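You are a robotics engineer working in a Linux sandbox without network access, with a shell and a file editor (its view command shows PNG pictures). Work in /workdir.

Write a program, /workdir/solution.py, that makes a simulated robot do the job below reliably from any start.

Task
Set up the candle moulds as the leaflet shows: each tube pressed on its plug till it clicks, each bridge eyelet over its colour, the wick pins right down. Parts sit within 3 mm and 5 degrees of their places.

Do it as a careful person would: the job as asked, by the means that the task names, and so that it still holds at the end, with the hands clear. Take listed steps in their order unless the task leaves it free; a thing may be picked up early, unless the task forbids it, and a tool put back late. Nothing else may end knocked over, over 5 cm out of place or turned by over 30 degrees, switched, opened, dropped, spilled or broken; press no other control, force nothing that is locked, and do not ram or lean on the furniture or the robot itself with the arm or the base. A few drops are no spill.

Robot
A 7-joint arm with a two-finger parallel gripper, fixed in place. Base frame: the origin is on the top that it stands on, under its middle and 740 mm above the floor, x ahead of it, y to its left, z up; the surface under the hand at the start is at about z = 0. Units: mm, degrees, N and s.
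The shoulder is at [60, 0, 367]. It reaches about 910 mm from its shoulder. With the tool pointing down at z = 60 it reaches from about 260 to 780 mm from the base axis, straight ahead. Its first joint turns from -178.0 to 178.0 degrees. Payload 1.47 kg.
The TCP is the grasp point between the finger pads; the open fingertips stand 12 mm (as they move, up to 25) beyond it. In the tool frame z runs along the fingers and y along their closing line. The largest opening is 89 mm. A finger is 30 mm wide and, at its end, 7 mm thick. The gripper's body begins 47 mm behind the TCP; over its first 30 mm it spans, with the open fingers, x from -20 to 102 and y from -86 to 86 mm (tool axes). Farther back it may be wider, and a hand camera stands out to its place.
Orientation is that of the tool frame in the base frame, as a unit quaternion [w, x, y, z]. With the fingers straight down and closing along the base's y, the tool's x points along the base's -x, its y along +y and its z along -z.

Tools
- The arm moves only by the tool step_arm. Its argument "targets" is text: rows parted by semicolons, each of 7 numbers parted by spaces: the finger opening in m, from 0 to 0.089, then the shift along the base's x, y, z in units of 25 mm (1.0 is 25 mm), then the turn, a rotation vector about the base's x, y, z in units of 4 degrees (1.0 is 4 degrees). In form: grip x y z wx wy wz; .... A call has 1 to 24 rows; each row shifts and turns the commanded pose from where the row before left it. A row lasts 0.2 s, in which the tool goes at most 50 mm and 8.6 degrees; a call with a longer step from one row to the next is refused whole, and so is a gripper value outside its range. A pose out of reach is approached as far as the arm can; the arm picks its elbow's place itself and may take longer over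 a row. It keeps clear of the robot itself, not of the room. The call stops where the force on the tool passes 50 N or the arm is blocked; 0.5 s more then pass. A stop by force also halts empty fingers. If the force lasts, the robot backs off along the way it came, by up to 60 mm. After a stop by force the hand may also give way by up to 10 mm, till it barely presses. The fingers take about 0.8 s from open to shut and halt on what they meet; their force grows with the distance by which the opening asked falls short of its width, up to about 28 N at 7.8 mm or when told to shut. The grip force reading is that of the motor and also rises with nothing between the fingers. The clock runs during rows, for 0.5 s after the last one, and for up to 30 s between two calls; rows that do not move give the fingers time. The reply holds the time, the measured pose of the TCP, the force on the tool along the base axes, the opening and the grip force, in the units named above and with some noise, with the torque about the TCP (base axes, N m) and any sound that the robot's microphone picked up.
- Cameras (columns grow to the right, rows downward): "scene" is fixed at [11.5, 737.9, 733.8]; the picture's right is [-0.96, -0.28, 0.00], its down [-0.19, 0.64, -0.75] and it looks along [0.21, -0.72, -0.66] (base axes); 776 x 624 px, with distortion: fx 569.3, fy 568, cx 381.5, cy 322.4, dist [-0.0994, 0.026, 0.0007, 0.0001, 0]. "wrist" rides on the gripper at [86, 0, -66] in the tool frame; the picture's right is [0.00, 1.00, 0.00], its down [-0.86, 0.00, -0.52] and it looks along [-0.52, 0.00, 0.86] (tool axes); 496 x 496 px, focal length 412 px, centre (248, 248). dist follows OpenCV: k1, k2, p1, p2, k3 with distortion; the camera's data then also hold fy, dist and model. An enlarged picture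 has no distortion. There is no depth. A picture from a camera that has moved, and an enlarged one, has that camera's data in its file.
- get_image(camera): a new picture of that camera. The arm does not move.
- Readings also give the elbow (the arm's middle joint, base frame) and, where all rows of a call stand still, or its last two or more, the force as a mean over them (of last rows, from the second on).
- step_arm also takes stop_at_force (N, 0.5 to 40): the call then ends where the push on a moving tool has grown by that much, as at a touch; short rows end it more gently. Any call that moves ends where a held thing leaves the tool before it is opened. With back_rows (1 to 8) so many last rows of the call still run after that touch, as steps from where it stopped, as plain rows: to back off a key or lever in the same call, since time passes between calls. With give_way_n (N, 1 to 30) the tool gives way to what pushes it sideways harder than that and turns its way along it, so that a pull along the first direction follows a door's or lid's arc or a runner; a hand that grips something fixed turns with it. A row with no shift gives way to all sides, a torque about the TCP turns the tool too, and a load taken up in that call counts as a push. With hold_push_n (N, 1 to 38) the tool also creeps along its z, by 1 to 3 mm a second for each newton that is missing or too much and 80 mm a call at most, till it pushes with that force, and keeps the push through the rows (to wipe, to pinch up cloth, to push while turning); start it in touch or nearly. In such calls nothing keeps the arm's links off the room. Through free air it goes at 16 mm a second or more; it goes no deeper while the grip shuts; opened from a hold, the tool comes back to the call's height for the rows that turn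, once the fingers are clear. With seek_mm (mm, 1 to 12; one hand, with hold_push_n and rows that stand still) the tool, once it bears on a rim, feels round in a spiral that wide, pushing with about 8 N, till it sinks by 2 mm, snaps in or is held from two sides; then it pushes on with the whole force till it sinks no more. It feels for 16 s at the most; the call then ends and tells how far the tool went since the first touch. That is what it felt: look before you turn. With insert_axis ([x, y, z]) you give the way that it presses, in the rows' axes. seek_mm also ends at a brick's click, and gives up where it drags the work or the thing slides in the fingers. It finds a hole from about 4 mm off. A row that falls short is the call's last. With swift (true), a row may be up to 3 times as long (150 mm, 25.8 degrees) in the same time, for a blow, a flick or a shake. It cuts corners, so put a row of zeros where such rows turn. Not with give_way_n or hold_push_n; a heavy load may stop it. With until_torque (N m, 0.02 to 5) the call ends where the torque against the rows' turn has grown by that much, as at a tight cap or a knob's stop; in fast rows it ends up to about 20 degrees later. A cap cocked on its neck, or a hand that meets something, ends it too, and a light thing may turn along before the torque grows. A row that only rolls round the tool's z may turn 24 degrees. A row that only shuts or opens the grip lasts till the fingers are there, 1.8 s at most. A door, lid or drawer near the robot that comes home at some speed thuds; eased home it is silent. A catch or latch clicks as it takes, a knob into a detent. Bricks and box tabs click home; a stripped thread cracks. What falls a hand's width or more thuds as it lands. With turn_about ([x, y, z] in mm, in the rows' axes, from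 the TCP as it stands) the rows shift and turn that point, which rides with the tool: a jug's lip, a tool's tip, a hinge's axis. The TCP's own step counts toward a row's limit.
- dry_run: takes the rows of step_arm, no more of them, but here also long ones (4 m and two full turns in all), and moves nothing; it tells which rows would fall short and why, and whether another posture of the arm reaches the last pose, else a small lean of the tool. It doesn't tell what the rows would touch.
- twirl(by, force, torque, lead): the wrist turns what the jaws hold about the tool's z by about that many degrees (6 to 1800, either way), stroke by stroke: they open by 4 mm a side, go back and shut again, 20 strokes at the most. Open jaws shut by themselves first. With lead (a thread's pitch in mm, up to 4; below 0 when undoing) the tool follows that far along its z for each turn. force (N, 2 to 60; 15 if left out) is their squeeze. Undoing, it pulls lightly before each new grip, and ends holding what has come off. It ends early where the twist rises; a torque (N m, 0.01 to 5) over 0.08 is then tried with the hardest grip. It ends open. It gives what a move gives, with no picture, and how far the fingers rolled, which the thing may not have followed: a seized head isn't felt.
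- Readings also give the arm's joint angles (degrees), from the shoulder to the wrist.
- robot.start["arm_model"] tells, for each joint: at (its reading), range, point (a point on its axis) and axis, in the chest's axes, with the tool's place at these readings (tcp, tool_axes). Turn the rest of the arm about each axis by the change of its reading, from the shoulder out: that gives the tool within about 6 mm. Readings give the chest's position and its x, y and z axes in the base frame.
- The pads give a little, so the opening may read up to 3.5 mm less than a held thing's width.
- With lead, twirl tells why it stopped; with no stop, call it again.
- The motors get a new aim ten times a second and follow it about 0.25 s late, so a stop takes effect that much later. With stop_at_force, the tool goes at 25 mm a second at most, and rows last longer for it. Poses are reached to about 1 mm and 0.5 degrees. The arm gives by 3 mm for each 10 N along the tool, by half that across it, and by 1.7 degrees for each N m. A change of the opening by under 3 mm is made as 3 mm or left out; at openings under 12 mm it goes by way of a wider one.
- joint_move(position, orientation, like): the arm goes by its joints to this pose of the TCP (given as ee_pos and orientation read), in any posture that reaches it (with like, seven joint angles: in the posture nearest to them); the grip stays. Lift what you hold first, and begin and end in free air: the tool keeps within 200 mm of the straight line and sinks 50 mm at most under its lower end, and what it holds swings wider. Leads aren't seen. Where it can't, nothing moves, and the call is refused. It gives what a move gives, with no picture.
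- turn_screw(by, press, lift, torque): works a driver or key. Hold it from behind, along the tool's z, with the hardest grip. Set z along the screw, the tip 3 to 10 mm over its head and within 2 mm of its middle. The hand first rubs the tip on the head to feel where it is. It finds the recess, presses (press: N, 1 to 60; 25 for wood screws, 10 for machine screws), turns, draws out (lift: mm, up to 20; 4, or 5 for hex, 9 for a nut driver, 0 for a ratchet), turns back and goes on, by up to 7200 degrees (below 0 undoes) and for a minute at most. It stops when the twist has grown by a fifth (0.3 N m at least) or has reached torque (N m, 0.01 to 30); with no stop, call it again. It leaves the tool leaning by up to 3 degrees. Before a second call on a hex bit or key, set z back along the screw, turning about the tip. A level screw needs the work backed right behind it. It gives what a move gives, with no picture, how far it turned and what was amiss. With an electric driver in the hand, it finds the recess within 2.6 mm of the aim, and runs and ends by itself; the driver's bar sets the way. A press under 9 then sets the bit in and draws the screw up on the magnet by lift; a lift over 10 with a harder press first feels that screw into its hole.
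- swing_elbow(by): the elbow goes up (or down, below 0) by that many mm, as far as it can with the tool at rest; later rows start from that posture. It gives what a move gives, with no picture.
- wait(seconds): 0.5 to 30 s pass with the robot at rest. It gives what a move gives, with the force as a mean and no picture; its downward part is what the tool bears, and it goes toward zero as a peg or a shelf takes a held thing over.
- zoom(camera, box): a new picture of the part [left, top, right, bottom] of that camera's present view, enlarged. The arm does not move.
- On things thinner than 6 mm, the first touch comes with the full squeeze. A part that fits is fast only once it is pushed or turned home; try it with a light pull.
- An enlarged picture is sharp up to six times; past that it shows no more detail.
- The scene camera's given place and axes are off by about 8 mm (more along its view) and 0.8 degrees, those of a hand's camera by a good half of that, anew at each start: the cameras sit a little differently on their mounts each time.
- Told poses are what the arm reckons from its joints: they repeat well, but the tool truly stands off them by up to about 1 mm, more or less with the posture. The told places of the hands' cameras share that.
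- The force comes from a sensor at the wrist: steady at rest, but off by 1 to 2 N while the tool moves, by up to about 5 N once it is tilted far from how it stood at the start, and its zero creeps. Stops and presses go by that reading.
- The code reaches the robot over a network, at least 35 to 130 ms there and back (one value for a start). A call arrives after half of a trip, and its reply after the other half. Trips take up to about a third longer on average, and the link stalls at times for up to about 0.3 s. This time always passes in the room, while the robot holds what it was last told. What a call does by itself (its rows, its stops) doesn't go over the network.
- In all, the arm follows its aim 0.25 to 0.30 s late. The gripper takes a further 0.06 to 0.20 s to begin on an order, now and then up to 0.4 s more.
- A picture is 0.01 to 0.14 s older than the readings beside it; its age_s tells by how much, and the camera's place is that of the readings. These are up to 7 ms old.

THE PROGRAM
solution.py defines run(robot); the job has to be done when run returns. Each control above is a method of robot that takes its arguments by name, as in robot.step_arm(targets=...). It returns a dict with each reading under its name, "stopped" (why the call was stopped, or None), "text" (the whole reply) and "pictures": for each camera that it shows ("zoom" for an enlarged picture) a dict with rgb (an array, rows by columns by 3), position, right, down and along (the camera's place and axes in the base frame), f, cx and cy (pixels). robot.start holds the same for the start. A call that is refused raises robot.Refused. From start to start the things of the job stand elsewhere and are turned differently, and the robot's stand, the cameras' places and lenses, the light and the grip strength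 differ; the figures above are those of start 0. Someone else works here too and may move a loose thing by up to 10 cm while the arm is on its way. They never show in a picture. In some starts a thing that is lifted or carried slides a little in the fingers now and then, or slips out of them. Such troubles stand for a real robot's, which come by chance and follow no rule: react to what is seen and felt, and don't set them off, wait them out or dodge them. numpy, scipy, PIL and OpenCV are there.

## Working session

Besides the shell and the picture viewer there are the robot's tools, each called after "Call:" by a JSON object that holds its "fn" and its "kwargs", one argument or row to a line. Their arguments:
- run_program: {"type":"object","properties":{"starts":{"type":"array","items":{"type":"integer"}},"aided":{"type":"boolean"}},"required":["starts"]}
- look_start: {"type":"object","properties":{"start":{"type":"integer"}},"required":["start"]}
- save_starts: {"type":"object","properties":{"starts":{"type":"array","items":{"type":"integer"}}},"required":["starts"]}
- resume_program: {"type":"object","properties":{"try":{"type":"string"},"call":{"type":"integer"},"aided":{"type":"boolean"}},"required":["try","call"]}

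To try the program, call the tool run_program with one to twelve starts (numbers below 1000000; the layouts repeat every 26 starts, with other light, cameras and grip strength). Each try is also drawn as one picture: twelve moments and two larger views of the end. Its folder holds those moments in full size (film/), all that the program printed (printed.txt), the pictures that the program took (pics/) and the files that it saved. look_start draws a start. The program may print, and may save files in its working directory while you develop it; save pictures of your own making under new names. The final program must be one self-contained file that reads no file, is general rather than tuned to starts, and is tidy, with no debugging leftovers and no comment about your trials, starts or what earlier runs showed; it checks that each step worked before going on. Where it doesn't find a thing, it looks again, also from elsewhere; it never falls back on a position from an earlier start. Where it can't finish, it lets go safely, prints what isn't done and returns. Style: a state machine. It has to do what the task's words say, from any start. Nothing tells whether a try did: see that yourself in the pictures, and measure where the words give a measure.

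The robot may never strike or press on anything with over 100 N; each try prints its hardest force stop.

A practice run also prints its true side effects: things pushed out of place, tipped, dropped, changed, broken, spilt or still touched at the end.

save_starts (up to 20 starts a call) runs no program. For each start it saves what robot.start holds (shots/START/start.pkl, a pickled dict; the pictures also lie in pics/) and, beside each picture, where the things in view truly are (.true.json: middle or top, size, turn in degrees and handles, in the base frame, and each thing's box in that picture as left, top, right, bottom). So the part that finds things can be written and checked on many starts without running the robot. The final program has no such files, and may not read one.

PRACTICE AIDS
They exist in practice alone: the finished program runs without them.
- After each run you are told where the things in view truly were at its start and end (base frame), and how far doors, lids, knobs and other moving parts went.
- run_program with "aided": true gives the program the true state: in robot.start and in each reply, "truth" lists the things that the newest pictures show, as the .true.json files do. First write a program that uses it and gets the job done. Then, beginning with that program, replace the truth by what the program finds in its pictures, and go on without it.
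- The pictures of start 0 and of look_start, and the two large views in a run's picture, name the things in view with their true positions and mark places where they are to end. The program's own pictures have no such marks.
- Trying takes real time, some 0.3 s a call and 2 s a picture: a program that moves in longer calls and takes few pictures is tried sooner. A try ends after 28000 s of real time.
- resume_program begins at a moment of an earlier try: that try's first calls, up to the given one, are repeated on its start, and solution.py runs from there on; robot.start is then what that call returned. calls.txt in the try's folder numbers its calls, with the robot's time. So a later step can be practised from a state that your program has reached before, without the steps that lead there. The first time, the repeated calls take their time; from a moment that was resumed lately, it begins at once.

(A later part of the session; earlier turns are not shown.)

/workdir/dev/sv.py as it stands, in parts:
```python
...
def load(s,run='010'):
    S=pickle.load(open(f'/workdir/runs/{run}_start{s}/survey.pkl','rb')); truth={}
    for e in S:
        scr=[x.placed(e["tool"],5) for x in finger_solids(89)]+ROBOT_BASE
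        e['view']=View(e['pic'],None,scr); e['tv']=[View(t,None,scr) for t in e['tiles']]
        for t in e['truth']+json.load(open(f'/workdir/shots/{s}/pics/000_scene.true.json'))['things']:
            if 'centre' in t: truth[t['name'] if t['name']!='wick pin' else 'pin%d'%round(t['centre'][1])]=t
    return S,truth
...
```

```bash
cd /workdir && cat src/l_plan.py src/m_job.py
```

```text
# ---------------------------------------------------------------- choosing how to take and place a part

BACK_OFF, PICK_ROOM, RELEASE_ROOM = 70.0, 16.0, 11.0


def offset(tools, rise=0.0, back=0.0):
    """Tool poses raised, and drawn back along the fingers."""
    return shifted(tools, rise * EZ) @ pose((0, 0, -back))


class Planner:
    """Rates tool poses by the room round the hand and by the arm's posture, and shuns those that failed."""

    def __init__(self, world):
        self.world, self.failed = world, []

    def rate(self, tools, stages):
        """stages lists what must be free near each pose: a space, with the tool's rise and its way back."""
        costs = np.where(z_axis(tools)[..., 2] < -0.05, 0.0, np.inf)
        for space, rise, back in stages:
            live = np.isfinite(costs)
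            costs[live] = np.maximum(costs[live], crowding(space.hand_gaps(offset(tools[live], rise, back))))
        for space, rise, back in (stages[0], stages[-1]):
            live = np.isfinite(costs)
            if live.any():
                costs[live] += space.rate(offset(tools[live], rise, back))[1] / 2
        costs += (angle_between(z_axis(tools), -EZ) / 35) ** 2
        for tool in self.failed:
            change = norm(origin(tools) - origin(tool)) / 40 + norm(tools[..., :3, :3] - tool[:3, :3]).max(-1) / 0.4
            costs += 25 * np.exp(-change ** 2)
        return costs

    def taking(self, part, tools):
        shut = Space(self.world.obstacles([part.name]), part.width)
        wide = Space(self.world.obstacles(), part.width + PICK_ROOM)
        return self.rate(tools, [(shut, 0, 0)] + [(wide, 0, back) for back in (0, 20, 45, BACK_OFF)])

    def placing(self, part, tools):
        solids = self.world.obstacles([part.name])
        shut, wide = Space(solids, part.width), Space(solids, part.width + RELEASE_ROOM)
        return self.rate(tools, [(shut, 0, 0)] + [(wide, 0, back) for back in (0, 25, 55)]
                         + [(shut, share * part.hover, 0) for share in (0.5, 1)])

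    def grasp(self, part, goals):
        """The cost of the best way to bring a part to one of some poses, and the grasp, in the part's frame."""
        holds, costs = part.grasps
        spun = turn(EZ, part.spins)[:, None] @ holds
        taking = self.taking(part, self.world.poses[part.name] @ spun)
        costs = costs + taking.min(0)
        best = np.argsort(costs)[:max(20, 400 // len(goals))]
        best = best[np.isfinite(costs[best])]
        if len(best) == 0:
            return np.inf, None
        totals = costs[best] + self.placing(part, goals[:, None, None] @ spun[:, best]).min((0, 1))
        chosen = best[totals.argmin()]
        return totals.min(), spun[taking[:, chosen].argmin(), chosen]

    def place(self, part, held, goals, tool_now):
        """The best of some poses, spun about the part's axis, for a part as it is held; None where none will do."""
        poses = (goals[:, None] @ turn(EZ, part.spins)).reshape(-1, 4, 4)
        tools = poses @ inverse(held)
        costs = self.placing(part, tools) + np.minimum(1.5, norm(tools[:, :3, :3] - tool_now[:3, :3]).max(-1) * 4)
        return poses[costs.argmin()] if np.isfinite(costs.min()) else None

    def press(self, part, opening):
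        """The tool pose that lays the fingertips on top of a part."""
        tilts = np.arange(-45, 46, 15)
        top = self.world.poses[part.name] @ pose(part.length * EZ)
        holds = turn(EY, 180 + tilts) @ pose(np.outer(np.sign(tilts), 11 * EX) - finger_reach(opening) * EZ)
        tools = pose(origin(top)) @ turn(EZ, part.spins)[:, None] @ holds
        space = Space(self.world.obstacles([part.name]), opening)
        costs = self.rate(tools, [(space, rise, 0) for rise in (-2, 15, 40)]) + np.abs(tilts) / 2
        if not np.isfinite(costs.min()):
            raise Trouble(f"the {part.name} cannot be reached for pressing")
        return tools[np.unravel_index(costs.argmin(), costs.shape)]

    def way_out(self, space, tool, rise):
        """Shifts that lift a held part clear, going sideways first where something hangs over it."""
        ways = [[rise * EZ]] + [[7 * EZ, length * side, (rise - 7) * EZ] for length in (15, 30, 50, 80, 120)
                                for side in heading(np.arange(0, 360, 22.5))]
        at_start = space.hand_gaps(offset(tool[None], 4))[0].clip(0.5, 12)

        def cost(way):
            corners = np.cumsum(way, 0)
            path = np.vstack([np.linspace(a, b, int(norm(b - a) / 6) + 2) for a, b in zip([4 * EZ, *corners], corners)])
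            tools = shifted(tool, path)
            squeeze = (1 - space.hand_gaps(tools) / at_start).clip(0).max()
            return 30 * squeeze ** 2 + norm(np.array(way)).sum() / 30 + best_postures(tools[-1:])[1].clip(0, 20)[0] / 4

        return min(ways, key=cost)

    def spots(self, part, near):
        """Bare places on the table where a part could be set aside."""
        spots, room = self.world.bare_spots, max(part.width, part.length, norm(part.outline).max()) + 30
        free = np.min([solid.distance(spots + 10 * EZ) for solid in self.world.obstacles([part.name]) + ROBOT_BASE], 0)
        costs = np.abs(norm(spots - SHOULDER * EX) - 400) + norm(spots - near) / 2 + 20 * np.maximum(0, room - free)
        return spots[np.argsort(costs)[:9:3]]


# ---------------------------------------------------------------- the job

SURVEY_BEARINGS = (-85, -42, 0, 42, 85)
MOST_SETBACKS = 7


class Job:
    """A state machine: each state is a method that does one thing, checks it and returns the next state."""

    def __init__(self, robot):
        self.arm, self.world = Arm(robot), World()
        self.planner = Planner(self.world)
        self.plugs, self.tubes, self.pins = ({c: kind(c) for c in COLOURS} for kind in (Plug, Tube, Pin))
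        self.bridge = Bridge()
        self.steps = [list(self.plugs.values()), list(self.tubes.values()), [self.bridge], list(self.pins.values())]
        self.parts = list(itertools.chain(*self.steps))
        self.done, self.last_seen, self.setbacks = set(), {}, collections.Counter()
        self.part = self.grasp = self.held = self.goals = self.goal = None
        self.parking, self.ready = False, False

    def run(self):
        state = self.survey
        while state is not None:
            try:
                state = state()
            except Trouble as trouble:
                state = self.recover(trouble)

    # ------------------------------------------------------------ moving and looking

    def space(self):
        if self.held is None:
            return Space(self.world.obstacles(), self.arm.grip)
        return Space(self.world.obstacles(), self.part.width, apply(self.held, self.part.outline))

    def go(self, joints):
        """Brings the arm to a posture: straight out of a narrow place, across by the joints, and straight in."""
        arm = self.arm
        first, last = self.space().route(arm.joints, joints)
        if first is not arm.joints:
            arm.glide(shifted(arm.aim, origin(tool_pose(first)) - origin(tool_pose(arm.joints))))
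        arm.travel(last)
        if last is not joints:
            arm.glide(tool_pose(joints))
        arm.rest(1.0)

    def go_to(self, tool):
        """Brings the tool to a pose, straight where that is near and free."""
        arm, space = self.arm, self.space()
        near = norm(origin(tool) - origin(arm.tool)) < 45 and norm(rotation_between(arm.tool, tool)) < 20
        if not (near and space.is_straight(arm.tool, tool)):
            joints, cost = space.rate(tool[None])
            if not np.isfinite(cost[0]):
                raise Trouble("a pose is out of the arm's reach")
            self.go(joints[0])
        arm.settle(tool)

    def tour(self, points, distances, earlier=()):
        """Sharp views of some points from different sides."""
        views = list(earlier)
        lean, side, farther = grid((15, 27, 38), np.arange(0, 360, 20), (1.0, 1.3))
        directions = heading(side) * np.sin(np.radians(lean))[:, None] + np.cos(np.radians(lean))[:, None] * EZ
        for distance in distances:
            eyes = points.mean(0) + distance * farther[:, None] * directions
            self.go(choose_viewpoint(self.space(), self.arm.joints, eyes, points, self.world.solids_of(["leaflet"]),
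                                     (38 - lean) / 8 + (farther - 1) * 8, [view.pose for view in views]))
            views.append(self.arm.look_sharp())
        return views

    def look_round(self):
        """Turns the camera, from high up, to one part of the table after another."""
        foot = SHOULDER * EX
        for side in SURVEY_BEARINGS[::-1] if self.arm.joints[0] > 0 else SURVEY_BEARINGS:
            eyes = foot + np.array([[440], [500]]) * heading(0.27 * side) + 620 * EZ
            points = patch(pose(foot) @ turn(EZ, side) @ pose(430 * EX), 220, 220, 0)
            self.go(choose_viewpoint(self.space(), self.arm.joints, eyes, points, []))
            yield side

    def note(self, part, at):
        self.world.put(part.name, part.shape, at)
        self.last_seen[part] = part.middle(at)

    def missing(self):
        return [part for part in self.parts if part.name not in self.world.poses]

    def find(self, parts, views):
        for part in parts:
            at = part.recognise(views, self.world)
            if at is not None:
                self.note(part, at)

    def see(self, part, at, shift, tilt):
        """Looks from where the hand is whether a part lies near a pose; gives its pose or None."""
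        view = self.arm.look_at(apply(at, part.outline), 8)
        return part.confirm(at, [view], shift, tilt, self.world.solids([part.name]))

    def home(self, part):
        """A part's place: a tube's is on its plug and a pin's under its eyelet, as those were last seen."""
        at = self.world.poses["stand"] @ part.home
        if isinstance(part, Tube):
            guide = self.world.poses[self.plugs[part.colour].name] @ pose(PLUG_HEIGHT * EZ)
        elif isinstance(part, Pin):
            guide = self.world.poses[self.bridge.name] @ pose((SEAT_X[part.colour], 0, BRIDGE_THICKNESS))
        else:
            return at
        return shifted(at, (origin(guide) - origin(at)) * [1, 1, 0])

    def is_home(self, part, at):
        return (part.apart(at, self.world.poses["stand"] @ part.home) < (3.5, 5)).all()

    # ------------------------------------------------------------ states: finding things

    def survey(self):
        """Finds the stand, the two boards, the leaflet and whatever else is in the way."""
        self.arm.shift(max(0, 420 - self.arm.tool[2, 3]) * EZ, step=40)
        views = [self.arm.look() for _ in self.look_round()]
        found = find_furniture(views)
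        for name, shape in FURNITURE.items():
            self.world.put(name, shape, found[shape][0])
        self.world.clutter = find_clutter(views) + [self.world.wall(), UNSEEN_PARTS]
        self.world.bare_spots = find_bare_table(views)
        return self.calibrate

    def calibrate(self):
        """Measures the stand, and how the camera sits on the hand."""
        points, views = patch(self.world.poses["stand"], 125, 35, 40), []
        for distances in ((310, 310, 310, 250), (330, 270)):
            views = self.tour(points, distances, views)
            found = fit_stand(self.world.poses["stand"], views)
            if found is not None:
                self.arm.mount, self.world.poses["stand"] = found
                self.arm.calibrated = True
                return self.take_stock
        raise Trouble("the stand was not seen well")

    def take_stock(self):
        """Finds the parts on and round the two boards."""
        poses = self.world.poses
        tours = {"pin board": ((125, 45, 40), (340, 340)), "tube board": ((105, 125, 25), (360, 360, 360))}
        for name, (area, distances) in tours.items():
            views = self.tour(patch(poses[name], *area), distances)
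            poses[name], _ = fit(FURNITURE[name], poses[name], views, (6, 6, 0, 0, 0, 2), reaches=(14, 6, 2.5))
            if name == "pin board":
                self.find_pins(views)
            self.find(self.missing(), views)
        self.world.clutter.remove(UNSEEN_PARTS)
        self.ready = True
        return self.choose

    def find_pins(self, views):
        """Looks into the holders, with the pin board either way round."""
        def in_holders(board):
            holders = [solid.placed(board) for solid in PIN_BOARD.solids]
            found = {pin: pin.confirm(board @ pose((x, y, BOARD_TOP)), views, 1.5, 2, holders)
                     for pin, (x, y) in zip(self.pins.values(), HOLDERS)}
            return board, {pin: at for pin, at in found.items() if at is not None}

        boards = self.world.poses["pin board"] @ turn(EZ, [0, 180])
        self.world.poses["pin board"], found = max(map(in_holders, boards), key=lambda trial: len(trial[1]))
        for pin, at in found.items():
            self.note(pin, at)

    def search(self):
        """Looks for a part where it was last seen, and then wherever a view from high up hints at it."""
        part = self.part

        def places():
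            if part in self.last_seen:
                yield self.last_seen[part]
            hints = []
            for _ in self.look_round():
                view = self.arm.look_sharp()
                hints += [view.at_height(middle, 25) for _, middle in part.patches(view, self.world)]
            start = self.last_seen.get(part, origin(self.world.poses["tube board"]))
            yield from spread_out(sorted(hints, key=lambda place: norm(place - start)), 70)[:5]

        self.arm.set_grip(WIDE_OPEN)
        for place in places():
            views = self.tour(patch(pose(place * [1, 1, 0]), 100, 100, 25), (360, 360, 360))
            self.find(self.missing(), views)
            if part.name in self.world.poses:
                return self.choose
        raise Trouble(f"the {part.name} was not found")

    # ------------------------------------------------------------ states: moving a part

    def choose(self):
        """Takes up the easiest part of the first step that is not done."""
        left = next(filter(None, ([part for part in step if part not in self.done] for step in self.steps)), None)
        if left is None:
            return self.review
        for self.part in left:
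            if self.part in self.missing():
                return self.search
            if self.is_home(self.part, self.world.poses[self.part.name]):
                return self.finish_part
        plans = {part: self.planner.grasp(part, self.home(part)[None]) for part in left}
        self.part = min(left, key=lambda part: plans[part][0])
        cost, self.grasp = plans[self.part]
        self.goals, self.parking = self.home(self.part)[None], False
        return self.reach if np.isfinite(cost) else self.choose_parking

    def parkings(self, near):
        spots = self.planner.spots(self.part, near)
        return [shifted(rests[None], spots[:, None]).reshape(-1, 4, 4) for rests in self.part.parkings()]

    def choose_parking(self):
        """Plans to set a part aside, where it can be taken in a better way."""
        for goals in self.parkings(self.last_seen[self.part]):
            cost, self.grasp = self.planner.grasp(self.part, goals)
            if np.isfinite(cost):
                self.goals, self.parking = goals, True
                return self.reach
        self.world.forget(self.part.name)
        raise Trouble(f"the {self.part.name} cannot be taken where it lies")

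    def reach(self):
        """Brings the open hand near the part, and makes sure that it still lies there."""
        part, at = self.part, self.world.poses[self.part.name]
        self.go_to(offset(at @ self.grasp, back=BACK_OFF))
        self.arm.set_grip(part.width + PICK_ROOM)
        seen = self.see(part, at, 1.2, 2.5)
        if seen is None:
            self.world.forget(part.name)
            raise Trouble(f"the {part.name} is not where it was")
        self.note(part, seen)
        return self.take if (part.apart(at, seen) < (3, 5)).all() else self.choose

    def take(self):
        """Grips the part and lifts it clear."""
        arm, part, at = self.arm, self.part, self.world.poses[self.part.name]
        tool = at @ self.grasp
        self.planner.failed.append(tool)
        arm.settle(offset(tool, back=BACK_OFF))
        self.world.forget(part.name)
        if not arm.line(offset(arm.aim, back=-BACK_OFF), step=5, stop_at_force=5):
            raise Trouble(f"the hand met something on its way to the {part.name}")
        arm.settle(tool)
        arm.set_grip(part.width - 12)
        if not arm.holds(part.width):
            raise Trouble(f"the fingers did not get the {part.name}")
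        self.held = inverse(arm.tool) @ at
        self.planner.failed.pop()
        rise = max(45, self.goals[0, 2, 3] + part.hover - at[2, 3])
        for shift in self.planner.way_out(self.space(), arm.tool, rise):
            if not arm.shift(shift, step=12):
                raise Trouble(f"the {part.name} did not come up freely")
        return self.carry

    def carry(self):
        """Brings the part over its place, and measures how it sits in the fingers."""
        arm, part = self.arm, self.part
        self.goal = self.planner.place(part, self.held, self.goals, arm.tool)
        if self.goal is None:
            return self.choose_other_place
        self.go_to(offset(self.goal @ inverse(self.held), part.hover))
        at = arm.tool @ self.held
        views, pads = [arm.look_at(apply(at, part.outline), 10)], offset(arm.tool, back=8 - finger_reach(part.width))
        for spread, reaches in (((2, 0.4, 2, 0.7, 3, 0.5), (5, 2.5)), ((6, 0.4, 6, 0.7, 14, 0.5), (18, 8, 2.5))):
            seen, agreement = fit(part.shape, at, views, spread, pads, reaches=reaches)
            if agreement > 0.55:
                self.held = inverse(arm.tool) @ seen
                return self.put if (part.apart(at, seen) < (4, 5)).all() else self.carry
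        raise Trouble(f"the {part.name} was not seen well in the fingers")

    def choose_other_place(self):
        """Finds a place to set aside a part that cannot be put home as it is held."""
        for goals in self.parkings(origin(self.arm.tool)):
            if self.planner.place(self.part, self.held, goals, self.arm.tool) is not None:
                self.goals, self.parking = goals, True
                return self.carry
        raise Trouble(f"there is no place to set the {self.part.name} down")

    def put(self):
        """Lowers the part till it touches, and feels round for its seat where it touches too early."""
        arm, part = self.arm, self.part
        tool = self.goal @ inverse(self.held)
        arm.settle(offset(tool, part.hover))
        for miss in [0 * EX, *(1.6 * heading(np.array([0, 180, 60, 240, 120, 300])))]:
            arm.settle(offset(shifted(tool, miss), part.entry + 4))
            arm.shift(-(part.entry + 7) * EZ, step=1.5 if part.entry < 50 else 3, stop_at_force=part.touch)
            if not arm.holds(part.width):
                raise Trouble(f"the {part.name} slipped out")
            if self.parking or arm.tool[2, 3] - tool[2, 3] < part.slack:
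                return self.let_go
        arm.shift((part.hover - part.entry) * EZ)
        raise Trouble(f"the {part.name} did not go in")

    def let_go(self):
        """Opens the fingers, draws back and looks where the part stands."""
        arm, part = self.arm, self.part
        at, self.held = arm.tool @ self.held, None
        self.note(part, at)
        arm.set_grip(part.width + RELEASE_ROOM)
        arm.line(offset(arm.aim, back=55), step=10)
        seen = self.see(part, at if self.parking else self.goal, 1.5, 2.5)
        if seen is None:
            self.world.forget(part.name)
            raise Trouble(f"the {part.name} did not stay where it was put")
        self.note(part, seen)
        if self.parking or not self.is_home(part, seen):
            raise Trouble(f"the {part.name} has to be taken again")
        return self.finish_part

    def finish_part(self):
        """Presses a tube on till it clicks and a pin right down."""
        part = self.part
        if isinstance(part, Tube):
            if not self.press(part.width - 8, (24, 39)):
                raise Trouble(f"the {part.name} did not click")
        elif isinstance(part, Pin) and self.world.poses[part.name][2, 3] > part.home[2, 3] + 1:
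            self.press(0, (8,))
        self.done.add(part)
        return self.choose

    def press(self, opening, forces):
        """Presses on top of the part with the fingertips, harder and harder; tells whether it clicked."""
        arm = self.arm
        tool = self.planner.press(self.part, opening)
        arm.set_grip(opening)
        self.go_to(offset(tool, 25))
        arm.settle(offset(tool, 5))
        arm.sounds, start = "", arm.aim
        for force in forces:
            arm.line(offset(start, -12 - 0.4 * force), step=1.5, stop_at_force=force)
            arm.line(start)
            if "snap" in arm.sounds:
                break
        arm.shift(35 * EZ)
        return "snap" in arm.sounds

    # ------------------------------------------------------------ states: ending, and trouble

    def review(self):
        """Looks the finished work over from two sides, with the hand well clear."""
        self.arm.set_grip(WIDE_OPEN)
        views = self.tour(patch(self.world.poses["stand"], 125, 30, 90), (320, 320))
        for part in [*self.tubes.values(), self.bridge, *self.pins.values()]:
            seen, agreement = part.fit(self.world.poses[part.name], views, 1.5, 2, self.world.solids([part.name]))
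            if agreement < 0.5 or not self.is_home(part, seen):
                print("review", part.name)
        print("The candle moulds are set up.")
        return None

    def recover(self, trouble):
        """Gets the hand free after a step that did not work, and goes on unless that keeps happening."""
        print(f"Setback: {trouble}")
        self.setbacks[self.part] += 1
        if self.setbacks[self.part] > (MOST_SETBACKS if self.ready else 2):
            return self.give_up
        return self.get_free if self.ready else self.survey

    def get_free(self):
        arm = self.arm
        if self.held is not None and arm.holds(self.part.width):
            arm.line(offset(arm.tool, 15), step=8)
            return self.carry
        if self.held is not None:
            self.last_seen[self.part], self.held = origin(arm.tool @ self.held), None
        if arm.grip < self.part.width:
            arm.set_grip(self.part.width + RELEASE_ROOM)
        arm.line(offset(arm.tool, back=50), step=10)
        return self.choose

    def give_up(self):
        """Sets down what is held, raises the hand and tells what is left undone."""
        print("Not done:", ", ".join(part.name for part in self.parts if part not in self.done))
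        return None


def run(robot):
    Job(robot).run()
```

```bash
cd /workdir && cat dev/wrap.py dev/rp.py dev/tr.py dev/ck.py dev/dv.py dev/build.py; cat tmp/lay2.py
```

```text
import pickle as _pickle, time as _time, traceback as _tb
class Recorder:
    def __init__(s, robot):
        s._r=robot; s.start=robot.start; s.Refused=robot.Refused; s.log=[('start',{},s.slim(robot.start))]; s.truth={}; s.t=0
    def slim(s,r):
        r=dict(r)
        if r.get('pictures'): r['pictures']={k:dict(p,rgb=int(np.asarray(p['rgb'])[::7,::7,:3].sum())) for k,p in r['pictures'].items()}
        return r
    def __getattr__(s,name):
        def f(**kw):
            try: r=getattr(s._r,name)(**kw)
            except s.Refused as e:
                s.log.append((name,kw,{'refused':str(e)})); TR(f'  !refused {name} {e}'); raise
            s.log.append((name,kw,s.slim(r))); s.t=r.get('time_s',s.t)
            if r.get('stopped') and 'as was asked' not in r['stopped']: TR(f"  !{len(s.log)-1} {name} stopped: {r['stopped'][:90]}")
            if r.get('heard'): TR(f"  !{len(s.log)-1} heard {r['heard']} F={r.get('wrist_force')}")
            return r
        return f
TRACE=[]
def TR(t): TRACE.append(t)
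_fit=fit; FITS=[]
def fit(shape,at,views,*a,**k):
    r=_fit(shape,at,views,*a,**k); FITS.append((shape,at,views,r)); return r
def _r(v): return np.round(v,1).tolist()
def traced(job,robot,name):
    f=getattr(job,name)
    def g():
        n=len(robot.log); FITS.clear(); t=_time.time(); k=len(TRACE); note=''
        try: return f()
        except Trouble as e: note=f' TROUBLE {e}'; raise
        finally:
            p=job.part
            if name in('reach','carry','let_go','review','look_in_hand','check'):
                note=''.join(f' [{r[1]:.2f} d{_r(origin(r[0])-origin(at))} r{norm(rotation_between(at,r[0])):.1f}]' for _,at,_,r in FITS)+note
            if name=='put' and job.held is not None: note=f' h={job.arm.tool[2,3]-(job.goal@inverse(job.held))[2,3]:.1f} calls={len(robot.log)-n}'+note
            if name=='take': note=f' open={job.arm.opening} lean={angle_between(z_axis(job.arm.tool),-EZ):.0f}'+note
            if name=='calibrate': note=f" mount {_r(origin(job.arm.mount))} {np.round(rotation_between(np.eye(4),job.arm.mount),2)} stand {_r(origin(job.world.poses['stand'])[:2])} {bearing(job.world.poses['stand'][:3,0]):.1f}"+note
            if name=='take_stock': note=f' missing {[q.name for q in job.missing()]}'+note
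            if name!='choose' or note: TRACE.insert(k,f"{n} {robot.t:.0f}s {name} {p.name[:10] if p else ''}{note}")
    g.__name__=name
    setattr(job,name,g)
def run(robot):
    robot=Recorder(robot); job=Job(robot); t0=_time.time()
    for name in 'survey calibrate take_stock search choose choose_parking reach take carry choose_other_place put let_go finish_part review get_free give_up look_in_hand check'.split():
        if hasattr(job,name): traced(job,robot,name)
    try: job.run()
    except Exception: TR(_tb.format_exc()); print('CRASH')
    TR(f'end {robot.t:.0f}s real {_time.time()-t0:.0f}s calls {len(robot.log)}')
    open('trace.txt','w').write('\n'.join(TRACE)+'\n')
    if not (type(robot._r).__name__=='Replay'): _pickle.dump(robot.log,open('log.pkl','wb'))
    return job if (type(robot._r).__name__=='Replay') else None
"""replay(run, upto=None, src=None) re-runs a try offline with the solution.py stored in its folder (or the current src)"""
import pickle,glob,os,sys,cv2,numpy as np
np.set_printoptions(precision=2,suppress=True,linewidth=170)
class End(BaseException): pass
def folder(run): return sorted(glob.glob(f'/workdir/runs/{run}'))[-1] if '_' in run else glob.glob(f'/workdir/runs/{run}_*')[0]
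def getlog(run): return pickle.load(open(folder(run)+'/log.pkl','rb'))
class Replay:
    replay=1
    class Refused(Exception): pass
    def __init__(s,run,upto):
        s.dir=folder(run); s.log=getlog(run); s.i=0; s.upto=upto; s.files={}
        files=[f for f in sorted(glob.glob(s.dir+'/pics/*.png'),key=lambda f:int(os.path.basename(f).split('_')[0])) if not os.path.basename(f).startswith('000')]
        k=0
        for i,(n,kw,r) in enumerate(s.log):
            if i and r.get('pictures'): s.files[i]=files[k] if k<len(files) else None; k+=1
        s.start=s.log[0][2]; s.start=dict(s.start,pictures={})
    def reply(s,i):
        r=dict(s.log[i][2])
        if r.get('pictures'): r['pictures']={k:dict(p,rgb=cv2.imread(s.files[i])[:,:,::-1]) for k,p in r['pictures'].items()}
        return r
    def __getattr__(s,name):
        def f(**kw):
            s.i+=1
            if s.i>=min(len(s.log),s.upto or 1e9): raise End()
            if s.log[s.i][0]!=name: print('DIVERGED',s.i,name,s.log[s.i][0]); raise End()
            if 'refused' in s.log[s.i][2]: raise s.Refused(s.log[s.i][2]['refused'])
            return s.reply(s.i)
        return f
def replay(run,upto=None,current=False):
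    G={}; src=open('/workdir/solution.py' if current else folder(run)+'/solution.py').read(); exec(compile(src,'sol','exec'),G)
    R=Replay(run,upto); job=G['Job'](R); R.job=job
    try: job.run()
    except End: pass
    return G,job,R
def truth(log,name):
    return [(i,r['time_s'],t) for i,(n,k,r) in enumerate(log) for t in r.get('truth',[]) if t['name']==name]
"""python dev/tr.py run [filter] : trace merged with unexpected true motions"""
import sys; sys.path.insert(0,'/workdir/dev')
from rp import *
import re
def moves(log):
    last={}; out=[]; run={}
    for i,(n,k,r) in enumerate(log):
        if 'ee_pos' in r: ee=np.array(r['ee_pos']); g=r['grasp_force']
        for t in r.get('truth',[]):
            if not re.search('mould|bridge|board|leaflet',t['name']): continue
            c=np.array(t['centre']); p=last.get(t['name'])
            if p is not None and np.linalg.norm(c-p[0])>2.5 and not (p[1] or (g>8 and np.linalg.norm(c-ee)<(140 if 'bridge' in t['name'] else 60))):
                out.append((i,f"    ~{i} {t['name'][:12]} {p[0].astype(int).tolist()}->{c.astype(int).tolist()} tilt {t['tilt']} hand {np.linalg.norm(p[0]-ee):.0f} ({p[2]})"))
            if p is None or np.linalg.norm(c-p[0])>2.5 or p[1]: last[t['name']]=[c,g>8 and np.linalg.norm(c-ee)<(140 if 'bridge' in t['name'] else 60),i]
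            else: p[2]=i
    return out
if __name__=='__main__':
    for run in sys.argv[1].split(','):
        L=[(int(re.match(r'\s*!?(\d+)',l).group(1)) if re.match(r'\s*!?(\d+)',l) else None,l.rstrip()) for l in open(folder(run)+'/trace.txt')]
        k=0
        for j,(n,l) in enumerate(L):
            k=n if n is not None else k; L[j]=(k,l)
        try: M=moves(getlog(run))
        except FileNotFoundError: M=[]
        print('==',run)
        for n,l in sorted(L+M,key=lambda x:x[0]):
            if len(sys.argv)>2 and sys.argv[2]=='all' or re.search(r'TROUBLE|~|!(?!\d+ heard snap)|search|park|other|give|end|Error|File|review|\[0\.[0-6]|missing \[.+\]|secure',l): print(l[:190])
"""helpers for replays: compare world with truth"""
import sys; sys.path.insert(0,'/workdir/dev')
from rp import *
NAMES={'red plug':'red mould plug','yellow plug':'yellow mould plug','teal plug':'teal mould plug','red tube':'slim mould tube','yellow tube':'middle mould tube','teal tube':'stout mould tube','bridge':'pin bridge'}
def truths(log,upto):
    T={}
    for n,k,r in log[:upto+1]:
        for t in r.get('truth',[]): T[t['name']]=t
    return T
def compare(G,job,R):
    T=truths(R.log,R.i-1)
    for p in job.parts:
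        if p.name in NAMES and p.name in job.world.poses and NAMES[p.name] in T:
            at=job.world.poses[p.name]; t=T[NAMES[p.name]]
            print(p.name,(p.middle(at)-t['centre']).round(1),'tilt',round(G['angle_between'](at[:3,2],G['EZ'])),t['tilt'],t['centre'])
    for n,tn in (('stand','candle mould stand'),('tube board',)*2,('pin board',)*2,('leaflet',)*2):
        if tn in T: print(n,job.world.poses[n][:2,3].round(1),round(G['bearing'](job.world.poses[n][:3,0]),1),T[tn]['centre'],T[tn]['yaw'])
def overlay(G,v,items,scale=1,text='',gamma=.75):
    im=(255*(v.rgb[:,:,::-1]/255)**gamma).astype(np.uint8); im=cv2.resize(im,None,fx=scale,fy=scale,interpolation=cv2.INTER_CUBIC if scale>1 else cv2.INTER_AREA)
    for it in items:
        s=G['Scan'](v,it[0],it[1],1.2,it[2] if len(it)>2 else ())
        if s.count:
            ok=G['edge_equations'](s,.2)[2]
            for p,o in zip(s.pixels,ok): cv2.circle(im,tuple(int(x*8) for x in (p+.5)*scale-.5),9,(0,255,0) if o else (255,0,255),-1,cv2.LINE_AA,3)
    cv2.putText(im,text,(3,14),0,.5,(0,255,255)); return im
def sheet(ims,cols=4,name='a'):
    h=max(i.shape[0] for i in ims); w=max(i.shape[1] for i in ims)
    ims=[np.pad(i,((0,h-i.shape[0]),(0,w-i.shape[1]),(0,0))) for i in ims]
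    while len(ims)%cols: ims.append(ims[0]*0)
    cv2.imwrite(f'/workdir/tmp/{name}.png',np.vstack([np.hstack(ims[i:i+cols]) for i in range(0,len(ims),cols)]))
def record(run,upto=None,current=False):
    """replay, keeping every tour's views and every see()"""
    G={}; src=open('/workdir/solution.py' if current else folder(run)+'/solution.py').read(); exec(compile(src,'sol','exec'),G)
    R=Replay(run,upto); job=G['Job'](R); R.tours=[]; R.looks=[]
    tour=job.tour; look=job.arm.look_at
    def t(*a,**k): v=tour(*a,**k); R.tours.append((R.i,v)); return v
    def l(*a,**k): v=look(*a,**k); R.looks.append((R.i,v,dict(job.world.poses),job.part)); return v
    job.tour=t; job.arm.look_at=l
    try: job.run()
    except End: pass
    return G,job,R
import pickle,json,sys,os,glob,time
for _n in sorted(glob.glob('/workdir/src/*.py')): exec(compile(open(_n).read(),_n,'exec'))
np.set_printoptions(precision=2,suppress=True,linewidth=170)
def Tof(r):
    q=r['orientation']; return pose(r['ee_pos'],Rotation.from_quat([*q[1:],q[0]]).as_matrix())
def logviews(run):
    out={}
    for i,(tag,r,last) in enumerate(pickle.load(open(glob.glob(f'/workdir/runs/{run}*')[0]+'/log.pkl','rb'))):
        if r.get('pictures'):
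            T=Tof(last); v=View(list(r['pictures'].values())[0],screens=[s.placed(T) for s in finger_solids(last['opening'])]); v.tag=tag; v.tool=T; v.opening=last['opening']; out[i]=v
    return out
def draw(v,items,scale=1,text='',gamma=.75):
    im=(255*(v.rgb[:,:,::-1]/255)**gamma).astype(np.uint8); im=cv2.resize(im,None,fx=scale,fy=scale,interpolation=cv2.INTER_CUBIC if scale>1 else cv2.INTER_AREA)
    for it in items:
        s=Scan(v,it[0],it[1],1.2,it[2] if len(it)>2 else ())
        if s.count:
            ok=edge_equations(s,.2)[2]
            for p,o in zip(s.pixels,ok): cv2.circle(im,tuple(int(x*8) for x in (p+.5)*scale-.5),9,(0,255,0) if o else (255,0,255),-1,cv2.LINE_AA,3)
    cv2.putText(im,text,(3,14),0,.5,(0,255,255)); return im
def sheet(ims,cols=4,name='a'):
    h=max(i.shape[0] for i in ims); w=max(i.shape[1] for i in ims)
    ims=[np.pad(i,((0,h-i.shape[0]),(0,w-i.shape[1]),(0,0))) for i in ims]
    while len(ims)%cols: ims.append(ims[0]*0)
    cv2.imwrite(f'/workdir/tmp/{name}.png',np.vstack([np.hstack(ims[i:i+cols]) for i in range(0,len(ims),cols)]))
import glob,sys
src=''.join(open(n).read() for n in sorted(glob.glob('/workdir/src/*.py')))
for extra in sys.argv[1:]: src+='\n\n'+open(extra).read()
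compile(src,'solution.py','exec')
open('/workdir/solution.py','w').write(src); print(len(src.splitlines()),'lines')
import sys; sys.path.insert(0,'dev')
from dv import *
from rp import getlog
L={}
def add(s,things):
    for t in things:
        if 'centre' in t and t['name'] not in('wick pin','banded pack'): L.setdefault(s,{}).setdefault(t['name'],t)
for s in range(26):
    for f in glob.glob(f'shots/{s}/pics/*.true.json'): add(s,json.load(open(f))['things'])
for f in sorted(glob.glob('runs/01[012]_*/survey.pkl')):
    s=int(f.split('start')[1].split('/')[0]); D=pickle.load(open(f,'rb'))
    try: add(s,D['truth'])
    except Exception as e: print(f,type(D),e)
for run in ('020_start5','022_start13','022_start14','022_start25'):
    for n,k,r in getlog(run)[:92]: add(int(run.split('start')[1]),r.get('truth',[]))
need=['candle mould stand','tube board','pin board','pin bridge','leaflet','red mould plug','yellow mould plug','teal mould plug','slim mould tube','middle mould tube','stout mould tube']
for s in range(26):
    o=[]
    if 'tube board' in L[s]:
        b=L[s]['tube board']; B=flat(*b['centre'][:2],0,b['yaw'])
        for n in need[5:]:
            if n in L[s]:
                t=L[s][n]; p=apply(inverse(B),np.array(t['centre'],float)); e=min(90-abs(p[0]),115-abs(p[1]))
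                o.append(f"{n[:3]}{'/'+str(t['tilt']) if t['tilt'] else ''} {e:.0f}"+('*' if 'tube' in n and t['tilt']>45 and 0<e<14 else ''))
    print(s,'|'.join(o),'MISSING',[n for n in need if n not in L[s]],[n for n in L[s] if n not in need][:0])
print({n for s in L for n in L[s]}-set(need))
pickle.dump(L,open('tmp/layouts.pkl','wb'))
```

View /workdir/start0/pics/000_scene.png

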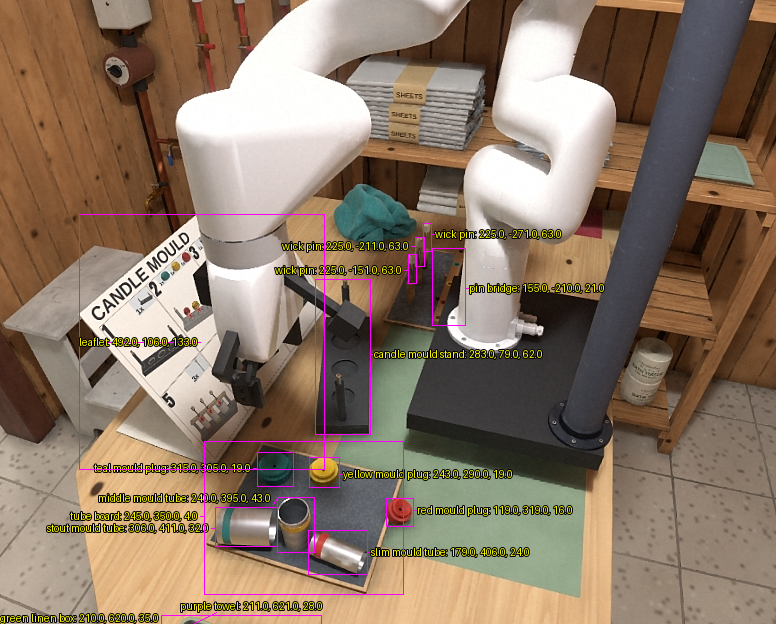

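```bash
cd /workdir && python tmp/lay2.py 2>&1 | cut -c1-220; cat runs/014*/trace.txt | cut -c1-170; ls runs
```

```text
runs/010_start0/survey.pkl <class 'list'> list indices must be integers or slices, not str
runs/010_start1/survey.pkl <class 'list'> list indices must be integers or slices, not str
runs/010_start11/survey.pkl <class 'list'> list indices must be integers or slices, not str
runs/010_start13/survey.pkl <class 'list'> list indices must be integers or slices, not str
runs/010_start14/survey.pkl <class 'list'> list indices must be integers or slices, not str
runs/010_start16/survey.pkl <class 'list'> list indices must be integers or slices, not str
runs/010_start17/survey.pkl <class 'list'> list indices must be integers or slices, not str
runs/010_start3/survey.pkl <class 'list'> list indices must be integers or slices, not str
runs/010_start5/survey.pkl <class 'list'> list indices must be integers or slices, not str
runs/010_start7/survey.pkl <class 'list'> list indices must be integers or slices, not str
runs/010_start8/survey.pkl <class 'list'> list indices must be integers or slices, not str
runs/010_start9/survey.pkl <class 'list'> list indices must be integers or slices, not str
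0 red/19 -11|yel 30|tea 45|sli/90 34|mid 45|sto/90 29 MISSING [] []
1 red 20|yel 61|tea 45|sli/90 8*|mid/90 44|sto/90 13* MISSING ['pin board'] []
2 red 18|yel 52|tea 45|sli 35|mid 45|sto 45 MISSING [] []
3 red 67|yel 3|tea/17 -6|sli/90 16|mid 45|sto 45 MISSING [] []
4  MISSING ['tube board'] []
5 red 14|yel 45|tea 45|sli/90 18|mid/90 51|sto/90 5* MISSING [] []
6  MISSING ['tube board', 'pin board', 'pin bridge'] []
7 red 34|yel 45|tea 12|sli/90 11*|mid/90 74|sto 45 MISSING ['pin board'] []
8  MISSING ['tube board'] []
9 red 2|yel 33|tea 44|sli/90 16|mid/90 77|sto/90 14* MISSING ['pin board', 'pin bridge', 'leaflet'] []
10 red 29|yel 6|tea 45|sli 35|mid/90 59|sto 45 MISSING [] []
11  MISSING ['tube board'] []
12 red 35|yel 5|tea 45|sli/90 5*|mid/90 36|sto/99 -19 MISSING [] []
13 red/16 -16|yel 45|tea 5|sli/90 32|mid 45|sto/90 53 MISSING [] []
14 red/19 -11|yel 56|tea 1|sli/90 19|mid/90 47|sto/90 16 MISSING [] []
15  MISSING ['tube board'] []
16 red 4|yel 50|tea 26|sli/90 5*|mid/90 31|sto/90 -78 MISSING [] []
17 red 7|yel 45|tea 11|sli/90 9*|mid 45|sto/90 19 MISSING ['pin board', 'leaflet'] []
18  MISSING ['tube board', 'pin bridge'] []
19  MISSING ['tube board'] []
20  MISSING ['tube board'] []
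21 red 51|yel 45|tea/15 -9|sli 35|mid/90 69|sto/90 30 MISSING [] []
22  MISSING ['tube board', 'slim mould tube'] []
23 red 50|yel 45|tea/12 -17|sli/90 55|mid 45|sto/90 30 MISSING [] []
24  MISSING ['tube board', 'slim mould tube'] []
25 red/27 -6|yel 45|tea 20|sli/90 39|mid/90 54|sto/90 -117 MISSING [] []
{'purple towel', 'banded pack of sheets', 'teal t-shirt', 'banded pack of pillowcases', 'green linen box'}
1 19s survey 
17 49s calibrate  mount [5.6, -1.9, -9.3] [ 0.14 -0.31  0.02] stand [283.0, 79.5] -72.6
50 94s take_stock  missing []
91 122s reach teal plug [0.98 d[-0.5, -0.2, -0.1] r0.1]
100 135s take teal plug open=49.1 lean=0
108 145s carry teal plug [0.86 d[0.2, 0.2, 0.2] r0.4]
116 157s put teal plug h=0.7 calls=9
125 160s let_go teal plug [0.98 d[0.0, -0.6, 0.7] r0.2]
128 160s finish_part teal plug
128 172s reach yellow plu [1.00 d[-0.2, 0.1, 0.2] r0.4]
137 190s take yellow plu open=42.9 lean=0
148 201s carry yellow plu [0.91 d[0.3, -0.7, -0.1] r0.3]
156 211s put yellow plu h=0.6 calls=7
163 215s let_go yellow plu [0.97 d[0.0, 0.9, 0.9] r0.2]
166 215s finish_part yellow plu
166 224s reach red plug [0.99 d[0.4, -0.1, -0.2] r0.4]
173 235s take red plug open=34.8 lean=20
179 242s carry red plug [0.97 d[-0.1, -0.2, -0.3] r0.2]
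184 254s put red plug h=0.4 calls=9
193 257s let_go red plug [1.00 d[0.2, 0.8, 0.9] r0.2]
196 257s finish_part red plug
196 267s reach yellow tub [0.99 d[0.1, -0.4, 0.1] r0.1]
202 280s take yellow tub open=39.5 lean=0
210 288s carry yellow tub [0.99 d[0.2, 0.3, 0.1] r0.1]
217 301s put yellow tub h=1.9 calls=9
226 304s let_go yellow tub [0.99 d[0.8, 0.2, 1.8] r0.0]
229 328s finish_part yellow tub
  !240 heard snap F=[-0.3, 0.2, -0.2]
243 338s reach teal tube [0.95 d[1.4, -3.4, 0.5] r0.1]
250 345s reach teal tube [0.95 d[0.2, -0.0, 0.1] r0.0]
256 360s take teal tube open=47.3 lean=45
265 368s carry teal tube [0.85 d[-0.3, -0.1, -0.6] r0.4]
271 381s put teal tube h=1.4 calls=9
280 384s let_go teal tube [0.97 d[-0.4, 0.6, 1.8] r0.1]
283 406s finish_part teal tube
  !295 heard snap F=[-0.8, 0.8, 1.7]
298 419s reach red tube [0.98 d[0.1, -3.3, 0.6] r0.2]
307 422s reach red tube [0.99 d[-0.0, -0.3, 0.4] r0.0]
310 439s take red tube open=31.2 lean=15
321 451s carry red tube [0.99 d[-0.6, 0.1, 0.5] r0.4]
330 460s put red tube h=2.2 calls=6
336 464s let_go red tube [0.99 d[-0.3, 0.2, 1.8] r0.3]
339 497s finish_part red tube
  !355 heard snap F=[-0.7, -0.3, 2.4]
358 511s reach bridge [0.98 d[-0.2, -0.7, 1.0] r1.6]
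373 530s take bridge open=20.0 lean=15
384 540s carry bridge [0.98 d[-0.1, -0.1, -0.2] r0.8]
396 554s put bridge h=1.1 calls=9
405 558s let_go bridge [0.96 d[0.2, -0.3, 1.2] r0.2]
412 558s finish_part bridge
412 571s reach pin for th [1.00 d[-0.1, 0.0, 0.3] r0.1]
421 590s take pin for th open=14.8 lean=1
432 601s carry pin for th [1.00 d[0.7, -0.1, -0.4] r0.7]
441 611s put pin for th h=-0.7 calls=4
445 615s let_go pin for th [0.86 d[0.7, -0.2, -0.2] r0.1]
448 635s finish_part pin for th
462 644s reach pin for th [0.98 d[0.1, 0.0, 0.4] r0.2]
468 655s take pin for th open=14.8 lean=1
473 660s carry pin for th [0.96 d[0.2, 0.1, -0.5] r0.3]
478 674s put pin for th h=-0.8 calls=7
485 678s let_go pin for th [0.99 d[0.8, -0.4, -0.2] r0.1]
488 695s finish_part pin for th
499 705s reach pin for th [0.95 d[0.0, -0.5, 0.8] r0.3]
507 723s take pin for th open=14.8 lean=15
518 734s carry pin for th [0.97 d[0.8, -0.4, -0.6] r0.9]
527 752s put pin for th h=0.4 calls=10
537 756s let_go pin for th [1.00 d[0.9, 0.5, 0.2] r0.1]
540 771s finish_part pin for th
551 782s review pin for th [0.84 d[0.5, -1.0, -1.1] r0.8] [0.80 d[0.1, -1.7, -1.0] r0.3] [0.88 d[0.8, -0.6, -1.1] r0.3] [0.89 d[0.3, 0.9, -0.9] r1.3] [0.89 d[0.0, -0.2, -
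end 782s real 1056s calls 567
002_start1
004_start4
005_start4
006_start4
007_start4
009_start11
010_start0
010_start1
010_start11
010_start13
010_start14
010_start16
010_start17
010_start3
010_start5
010_start7
010_start8
010_start9
011_start25
012_start0
012_start10
012_start12
012_start13
012_start14
012_start16
012_start2
012_start21
012_start23
012_start3
012_start5
013_start0
014_start0
015_start13
015_start14
015_start16
015_start2
015_start25
015_start3
015_start5
015_start7
016_start3
016_start5
016_start7
017_start3
017_start5
018_start3
018_start5
019_start5
020_start5
021_start5
022_start13
022_start14
022_start25
023_start13
024_start25
025_start3
```

```bash
cd /workdir && for d in runs/015_* runs/022_*; do echo $d $(stat -c %y $d/solution.py | cut -c12-19) $(stat -c %y $d/trace.txt | cut -c12-19) $(tail -1 $d/trace.txt); done; cat tmp/t11.py; python - <<'E'
import pickle
L=pickle.load(open('tmp/layouts.pkl','rb'))
for k,t in L[0].items(): print(t)
E
```

```text
runs/015_start13 21:38:36 21:53:06 end 578s real 869s calls 475
runs/015_start14 21:38:37 21:46:45 end 309s real 487s calls 227
runs/015_start16 21:38:15 21:49:14 end 407s real 656s calls 295
runs/015_start2 21:38:15 22:02:07 end 960s real 1430s calls 998
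runs/015_start25 21:38:16 21:48:34 end 402s real 617s calls 328
runs/015_start3 21:38:37 21:51:45 end 511s real 787s calls 401
runs/015_start5 21:38:16 22:01:26 end 978s real 1388s calls 1065
runs/015_start7 21:38:32 22:10:01 end 1308s real 1889s calls 1401
runs/022_start13 22:38:16 22:48:30 end 464s real 613s calls 353
runs/022_start14 22:38:16 22:44:16 end 284s real 359s calls 222
runs/022_start25 22:38:18 22:47:01 end 399s real 523s calls 328
exec(open('/workdir/dev/dv.py').read())
def world(s):
    P,C=pickle.load(open(f'tmp/parts{s}.pkl','rb')); J=Job.__new__(Job); W=J.world=World(); J.planner=Planner(W)
    J.plugs,J.tubes,J.pins=({c:k(c) for c in COLOURS} for k in (Plug,Tube,Pin)); J.bridge=Bridge()
    J.steps=[list(J.plugs.values()),list(J.tubes.values()),[J.bridge],list(J.pins.values())]; J.parts=sum(J.steps,[])
    for n,sh in FURNITURE.items(): W.put(n,sh,P[n])
    for p in J.parts:
        if p.name in P: W.put(p.name,p.shape,P[p.name])
    for p,(x,y) in zip(J.pins.values(),HOLDERS): W.put(p.name,PIN,P['pin board']@pose((x,y,8)))
    W.clutter=[Solid(f,h,False) for f,h in C]
    return J
def simulate(J):
    W=J.world; o=''; q=np.array([20,-10,0,130,0,60,0.])
    def go(sp,T):
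        nonlocal q,o
        g=sp.rate(T[None])[0][0]
        try: R=[*sp.route(q,g),g]
        except Trouble: o+='!ROUTE'; R=[g]
        path=np.vstack([np.linspace(a,b,20) for a,b in zip([q]+R,R)]); top=origin(tool_pose(path))[:,2].max()
        if top>330 and origin(tool_pose(q))[2]<250: o+='^%d'%top
        if abs(g[4])>115: o+='q5=%d'%g[4]
        q=g
    def line(T):
        nonlocal q,o
        q=follow(q,T)
        if not joint_margin(q)>2: o+='!LINE'; q=best_postures(T[None])[0][0]
    for step in J.steps:
        left=list(step)
        while left:
            plans={p:J.planner.grasp(p,J.home(p)[None]) for p in left}; p=min(left,key=lambda p:plans[p][0]); left.remove(p); c,g=plans[p]
            if np.isfinite(c):
                o+=' %s%.0f/%.0f'%(p.name[0]+p.name.split()[-1][0],c,angle_between(z_axis(g),-EZ))
                T=W.poses[p.name]@g; go(Space(W.obstacles(),60),offset(T,back=70)); line(T)
                goal=J.planner.place(p,inverse(g),J.home(p)[None],T); W.forget(p.name); sp=Space(W.obstacles(),p.width,apply(inverse(g),p.outline))
                way=J.planner.way_out(sp,T,max(45,goal[2,3]+p.hover-(T@inverse(g))[2,3]))
                o+=('>%d'%norm(way[1]) if len(way)>1 else '')+('@%d'%g[0,3] if p is J.bridge else '')
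                line(shifted(T,sum(way))); go(sp,offset(goal@g,p.hover)); line(goal@g); line(offset(goal@g,back=55))
            else: o+=' %s:INF'%p.name
            W.put(p.name,p.shape,J.home(p))
            if isinstance(p,(Tube,Pin)):
                op=p.width-8 if isinstance(p,Tube) else 0; T=J.planner.press(p,op); a=angle_between(z_axis(T),-EZ); go(Space(W.obstacles(),op),offset(T,25)); line(offset(T,40))
                if a>1: o+='(press %d)'%a
    return o
if __name__=='__main__':
  for s in map(int,sys.argv[1:]):
    t=time.time(); print(s,simulate(world(s)),round(time.time()-t),flush=True)
{'name': 'candle mould stand', 'centre': [283.0, 79.0, 62.0], 'size': [264.0, 84.0, 124.0], 'yaw': -73.0, 'tilt': 0, 'foot_top_z': [0.0, 124.0], 'box': [0, 56, 96, 188]}
{'name': 'red mould plug', 'centre': [119.0, 319.0, 16.0], 'size': [35.0, 35.0, 22.0], 'yaw': -142.0, 'tilt': 19, 'foot_top_z': [-3.0, 34.0]}
{'name': 'yellow mould plug', 'centre': [243.0, 290.0, 19.0], 'size': [43.0, 43.0, 22.0], 'yaw': 171.0, 'tilt': 0, 'foot_top_z': [8.0, 30.0], 'box': [141, 79, 195, 136]}
{'name': 'teal mould plug', 'centre': [315.0, 305.0, 19.0], 'size': [51.0, 51.0, 22.0], 'yaw': -90.0, 'tilt': 0, 'foot_top_z': [8.0, 30.0], 'box': [164, 159, 221, 216]}
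{'name': 'pin bridge', 'centre': [155.0, -210.0, 21.0], 'size': [260.0, 20.0, 10.0], 'yaw': -90.0, 'tilt': 0, 'foot_top_z': [16.0, 26.0]}
{'name': 'slim mould tube', 'centre': [179.0, 406.0, 24.0], 'size': [32.0, 32.0, 70.0], 'yaw': -96.0, 'tilt': 90, 'foot_top_z': [8.0, 40.0], 'box': [286, 0, 340, 75]}
{'name': 'middle mould tube', 'centre': [240.0, 395.0, 43.0], 'size': [40.0, 40.0, 70.0], 'yaw': -90.0, 'tilt': 0, 'foot_top_z': [8.0, 78.0], 'box': [270, 77, 330, 151]}
{'name': 'stout mould tube', 'centre': [306.0, 411.0, 32.0], 'size': [48.0, 48.0, 70.0], 'yaw': -66.0, 'tilt': 90, 'foot_top_z': [8.0, 56.0], 'box': [275, 137, 343, 233]}
{'name': 'tube board', 'centre': [245.0, 350.0, 4.0], 'size': [180.0, 230.0, 8.0], 'yaw': -90.0, 'tilt': 0, 'foot_top_z': [0.0, 8.0], 'box': [121, 0, 357, 226]}
{'name': 'purple towel', 'centre': [211.0, 621.0, 28.0], 'corners': [[118.0, 682.0, 24.0], [120.0, 558.0, 13.0], [302.0, 558.0, 25.0], [295.0, 682.0, 36.0]], 'top_z': 71.0, 'own_corners': [[150.0, 677.0, 55.0], [118.0, 568.0, 33.0], [268.0, 558.0, 38.0], [302.0, 674.0, 8.0]], 'lies_open': 0.18}
{'name': 'green linen box', 'centre': [210.0, 620.0, 35.0], 'size': [140.0, 200.0, 70.0], 'yaw': -90.0, 'tilt': 0, 'foot_top_z': [0.0, 70.0], 'box': [457, 21, 496, 205]}
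{'name': 'leaflet', 'centre': [492.0, 106.0, 133.0], 'size': [420.0, 193.0, 265.0], 'yaw': -94.0, 'tilt': 0, 'foot_top_z': [0.0, 265.0], 'box': [0, 254, 217, 496]}
{'name': 'pin board', 'centre': [190.0, -210.0, 27.0], 'size': [270.0, 140.0, 53.0], 'yaw': -90.0, 'tilt': 0, 'foot_top_z': [0.0, 53.0]}
{'name': 'teal t-shirt', 'centre': [390.0, -413.0, 30.0], 'corners': [[285.0, -446.0, 5.0], [404.0, -488.0, 64.0], [485.0, -411.0, 26.0], [348.0, -317.0, 5.0]], 'top_z': 100.0, 'own_corners': [[336.0, -429.0, 1.0], [349.0, -367.0, 1.0], [372.0, -317.0, 1.0], [435.0, -431.0, 1.0]], 'lies_open': 0.21, 'neck': [378.0, -362.0, 33.0]}
{'name': 'banded pack of pillowcases', 'centre': [-22.0, -686.0, 193.0], 'size': [216.0, 170.0, 35.0], 'yaw': -178.0, 'tilt': 0, 'foot_top_z': [175.0, 210.0]}
{'name': 'banded pack of sheets', 'centre': [354.0, -718.0, 265.0], 'size': [316.0, 240.0, 50.0], 'yaw': -177.0, 'tilt': 0, 'foot_top_z': [240.0, 290.0]}
```

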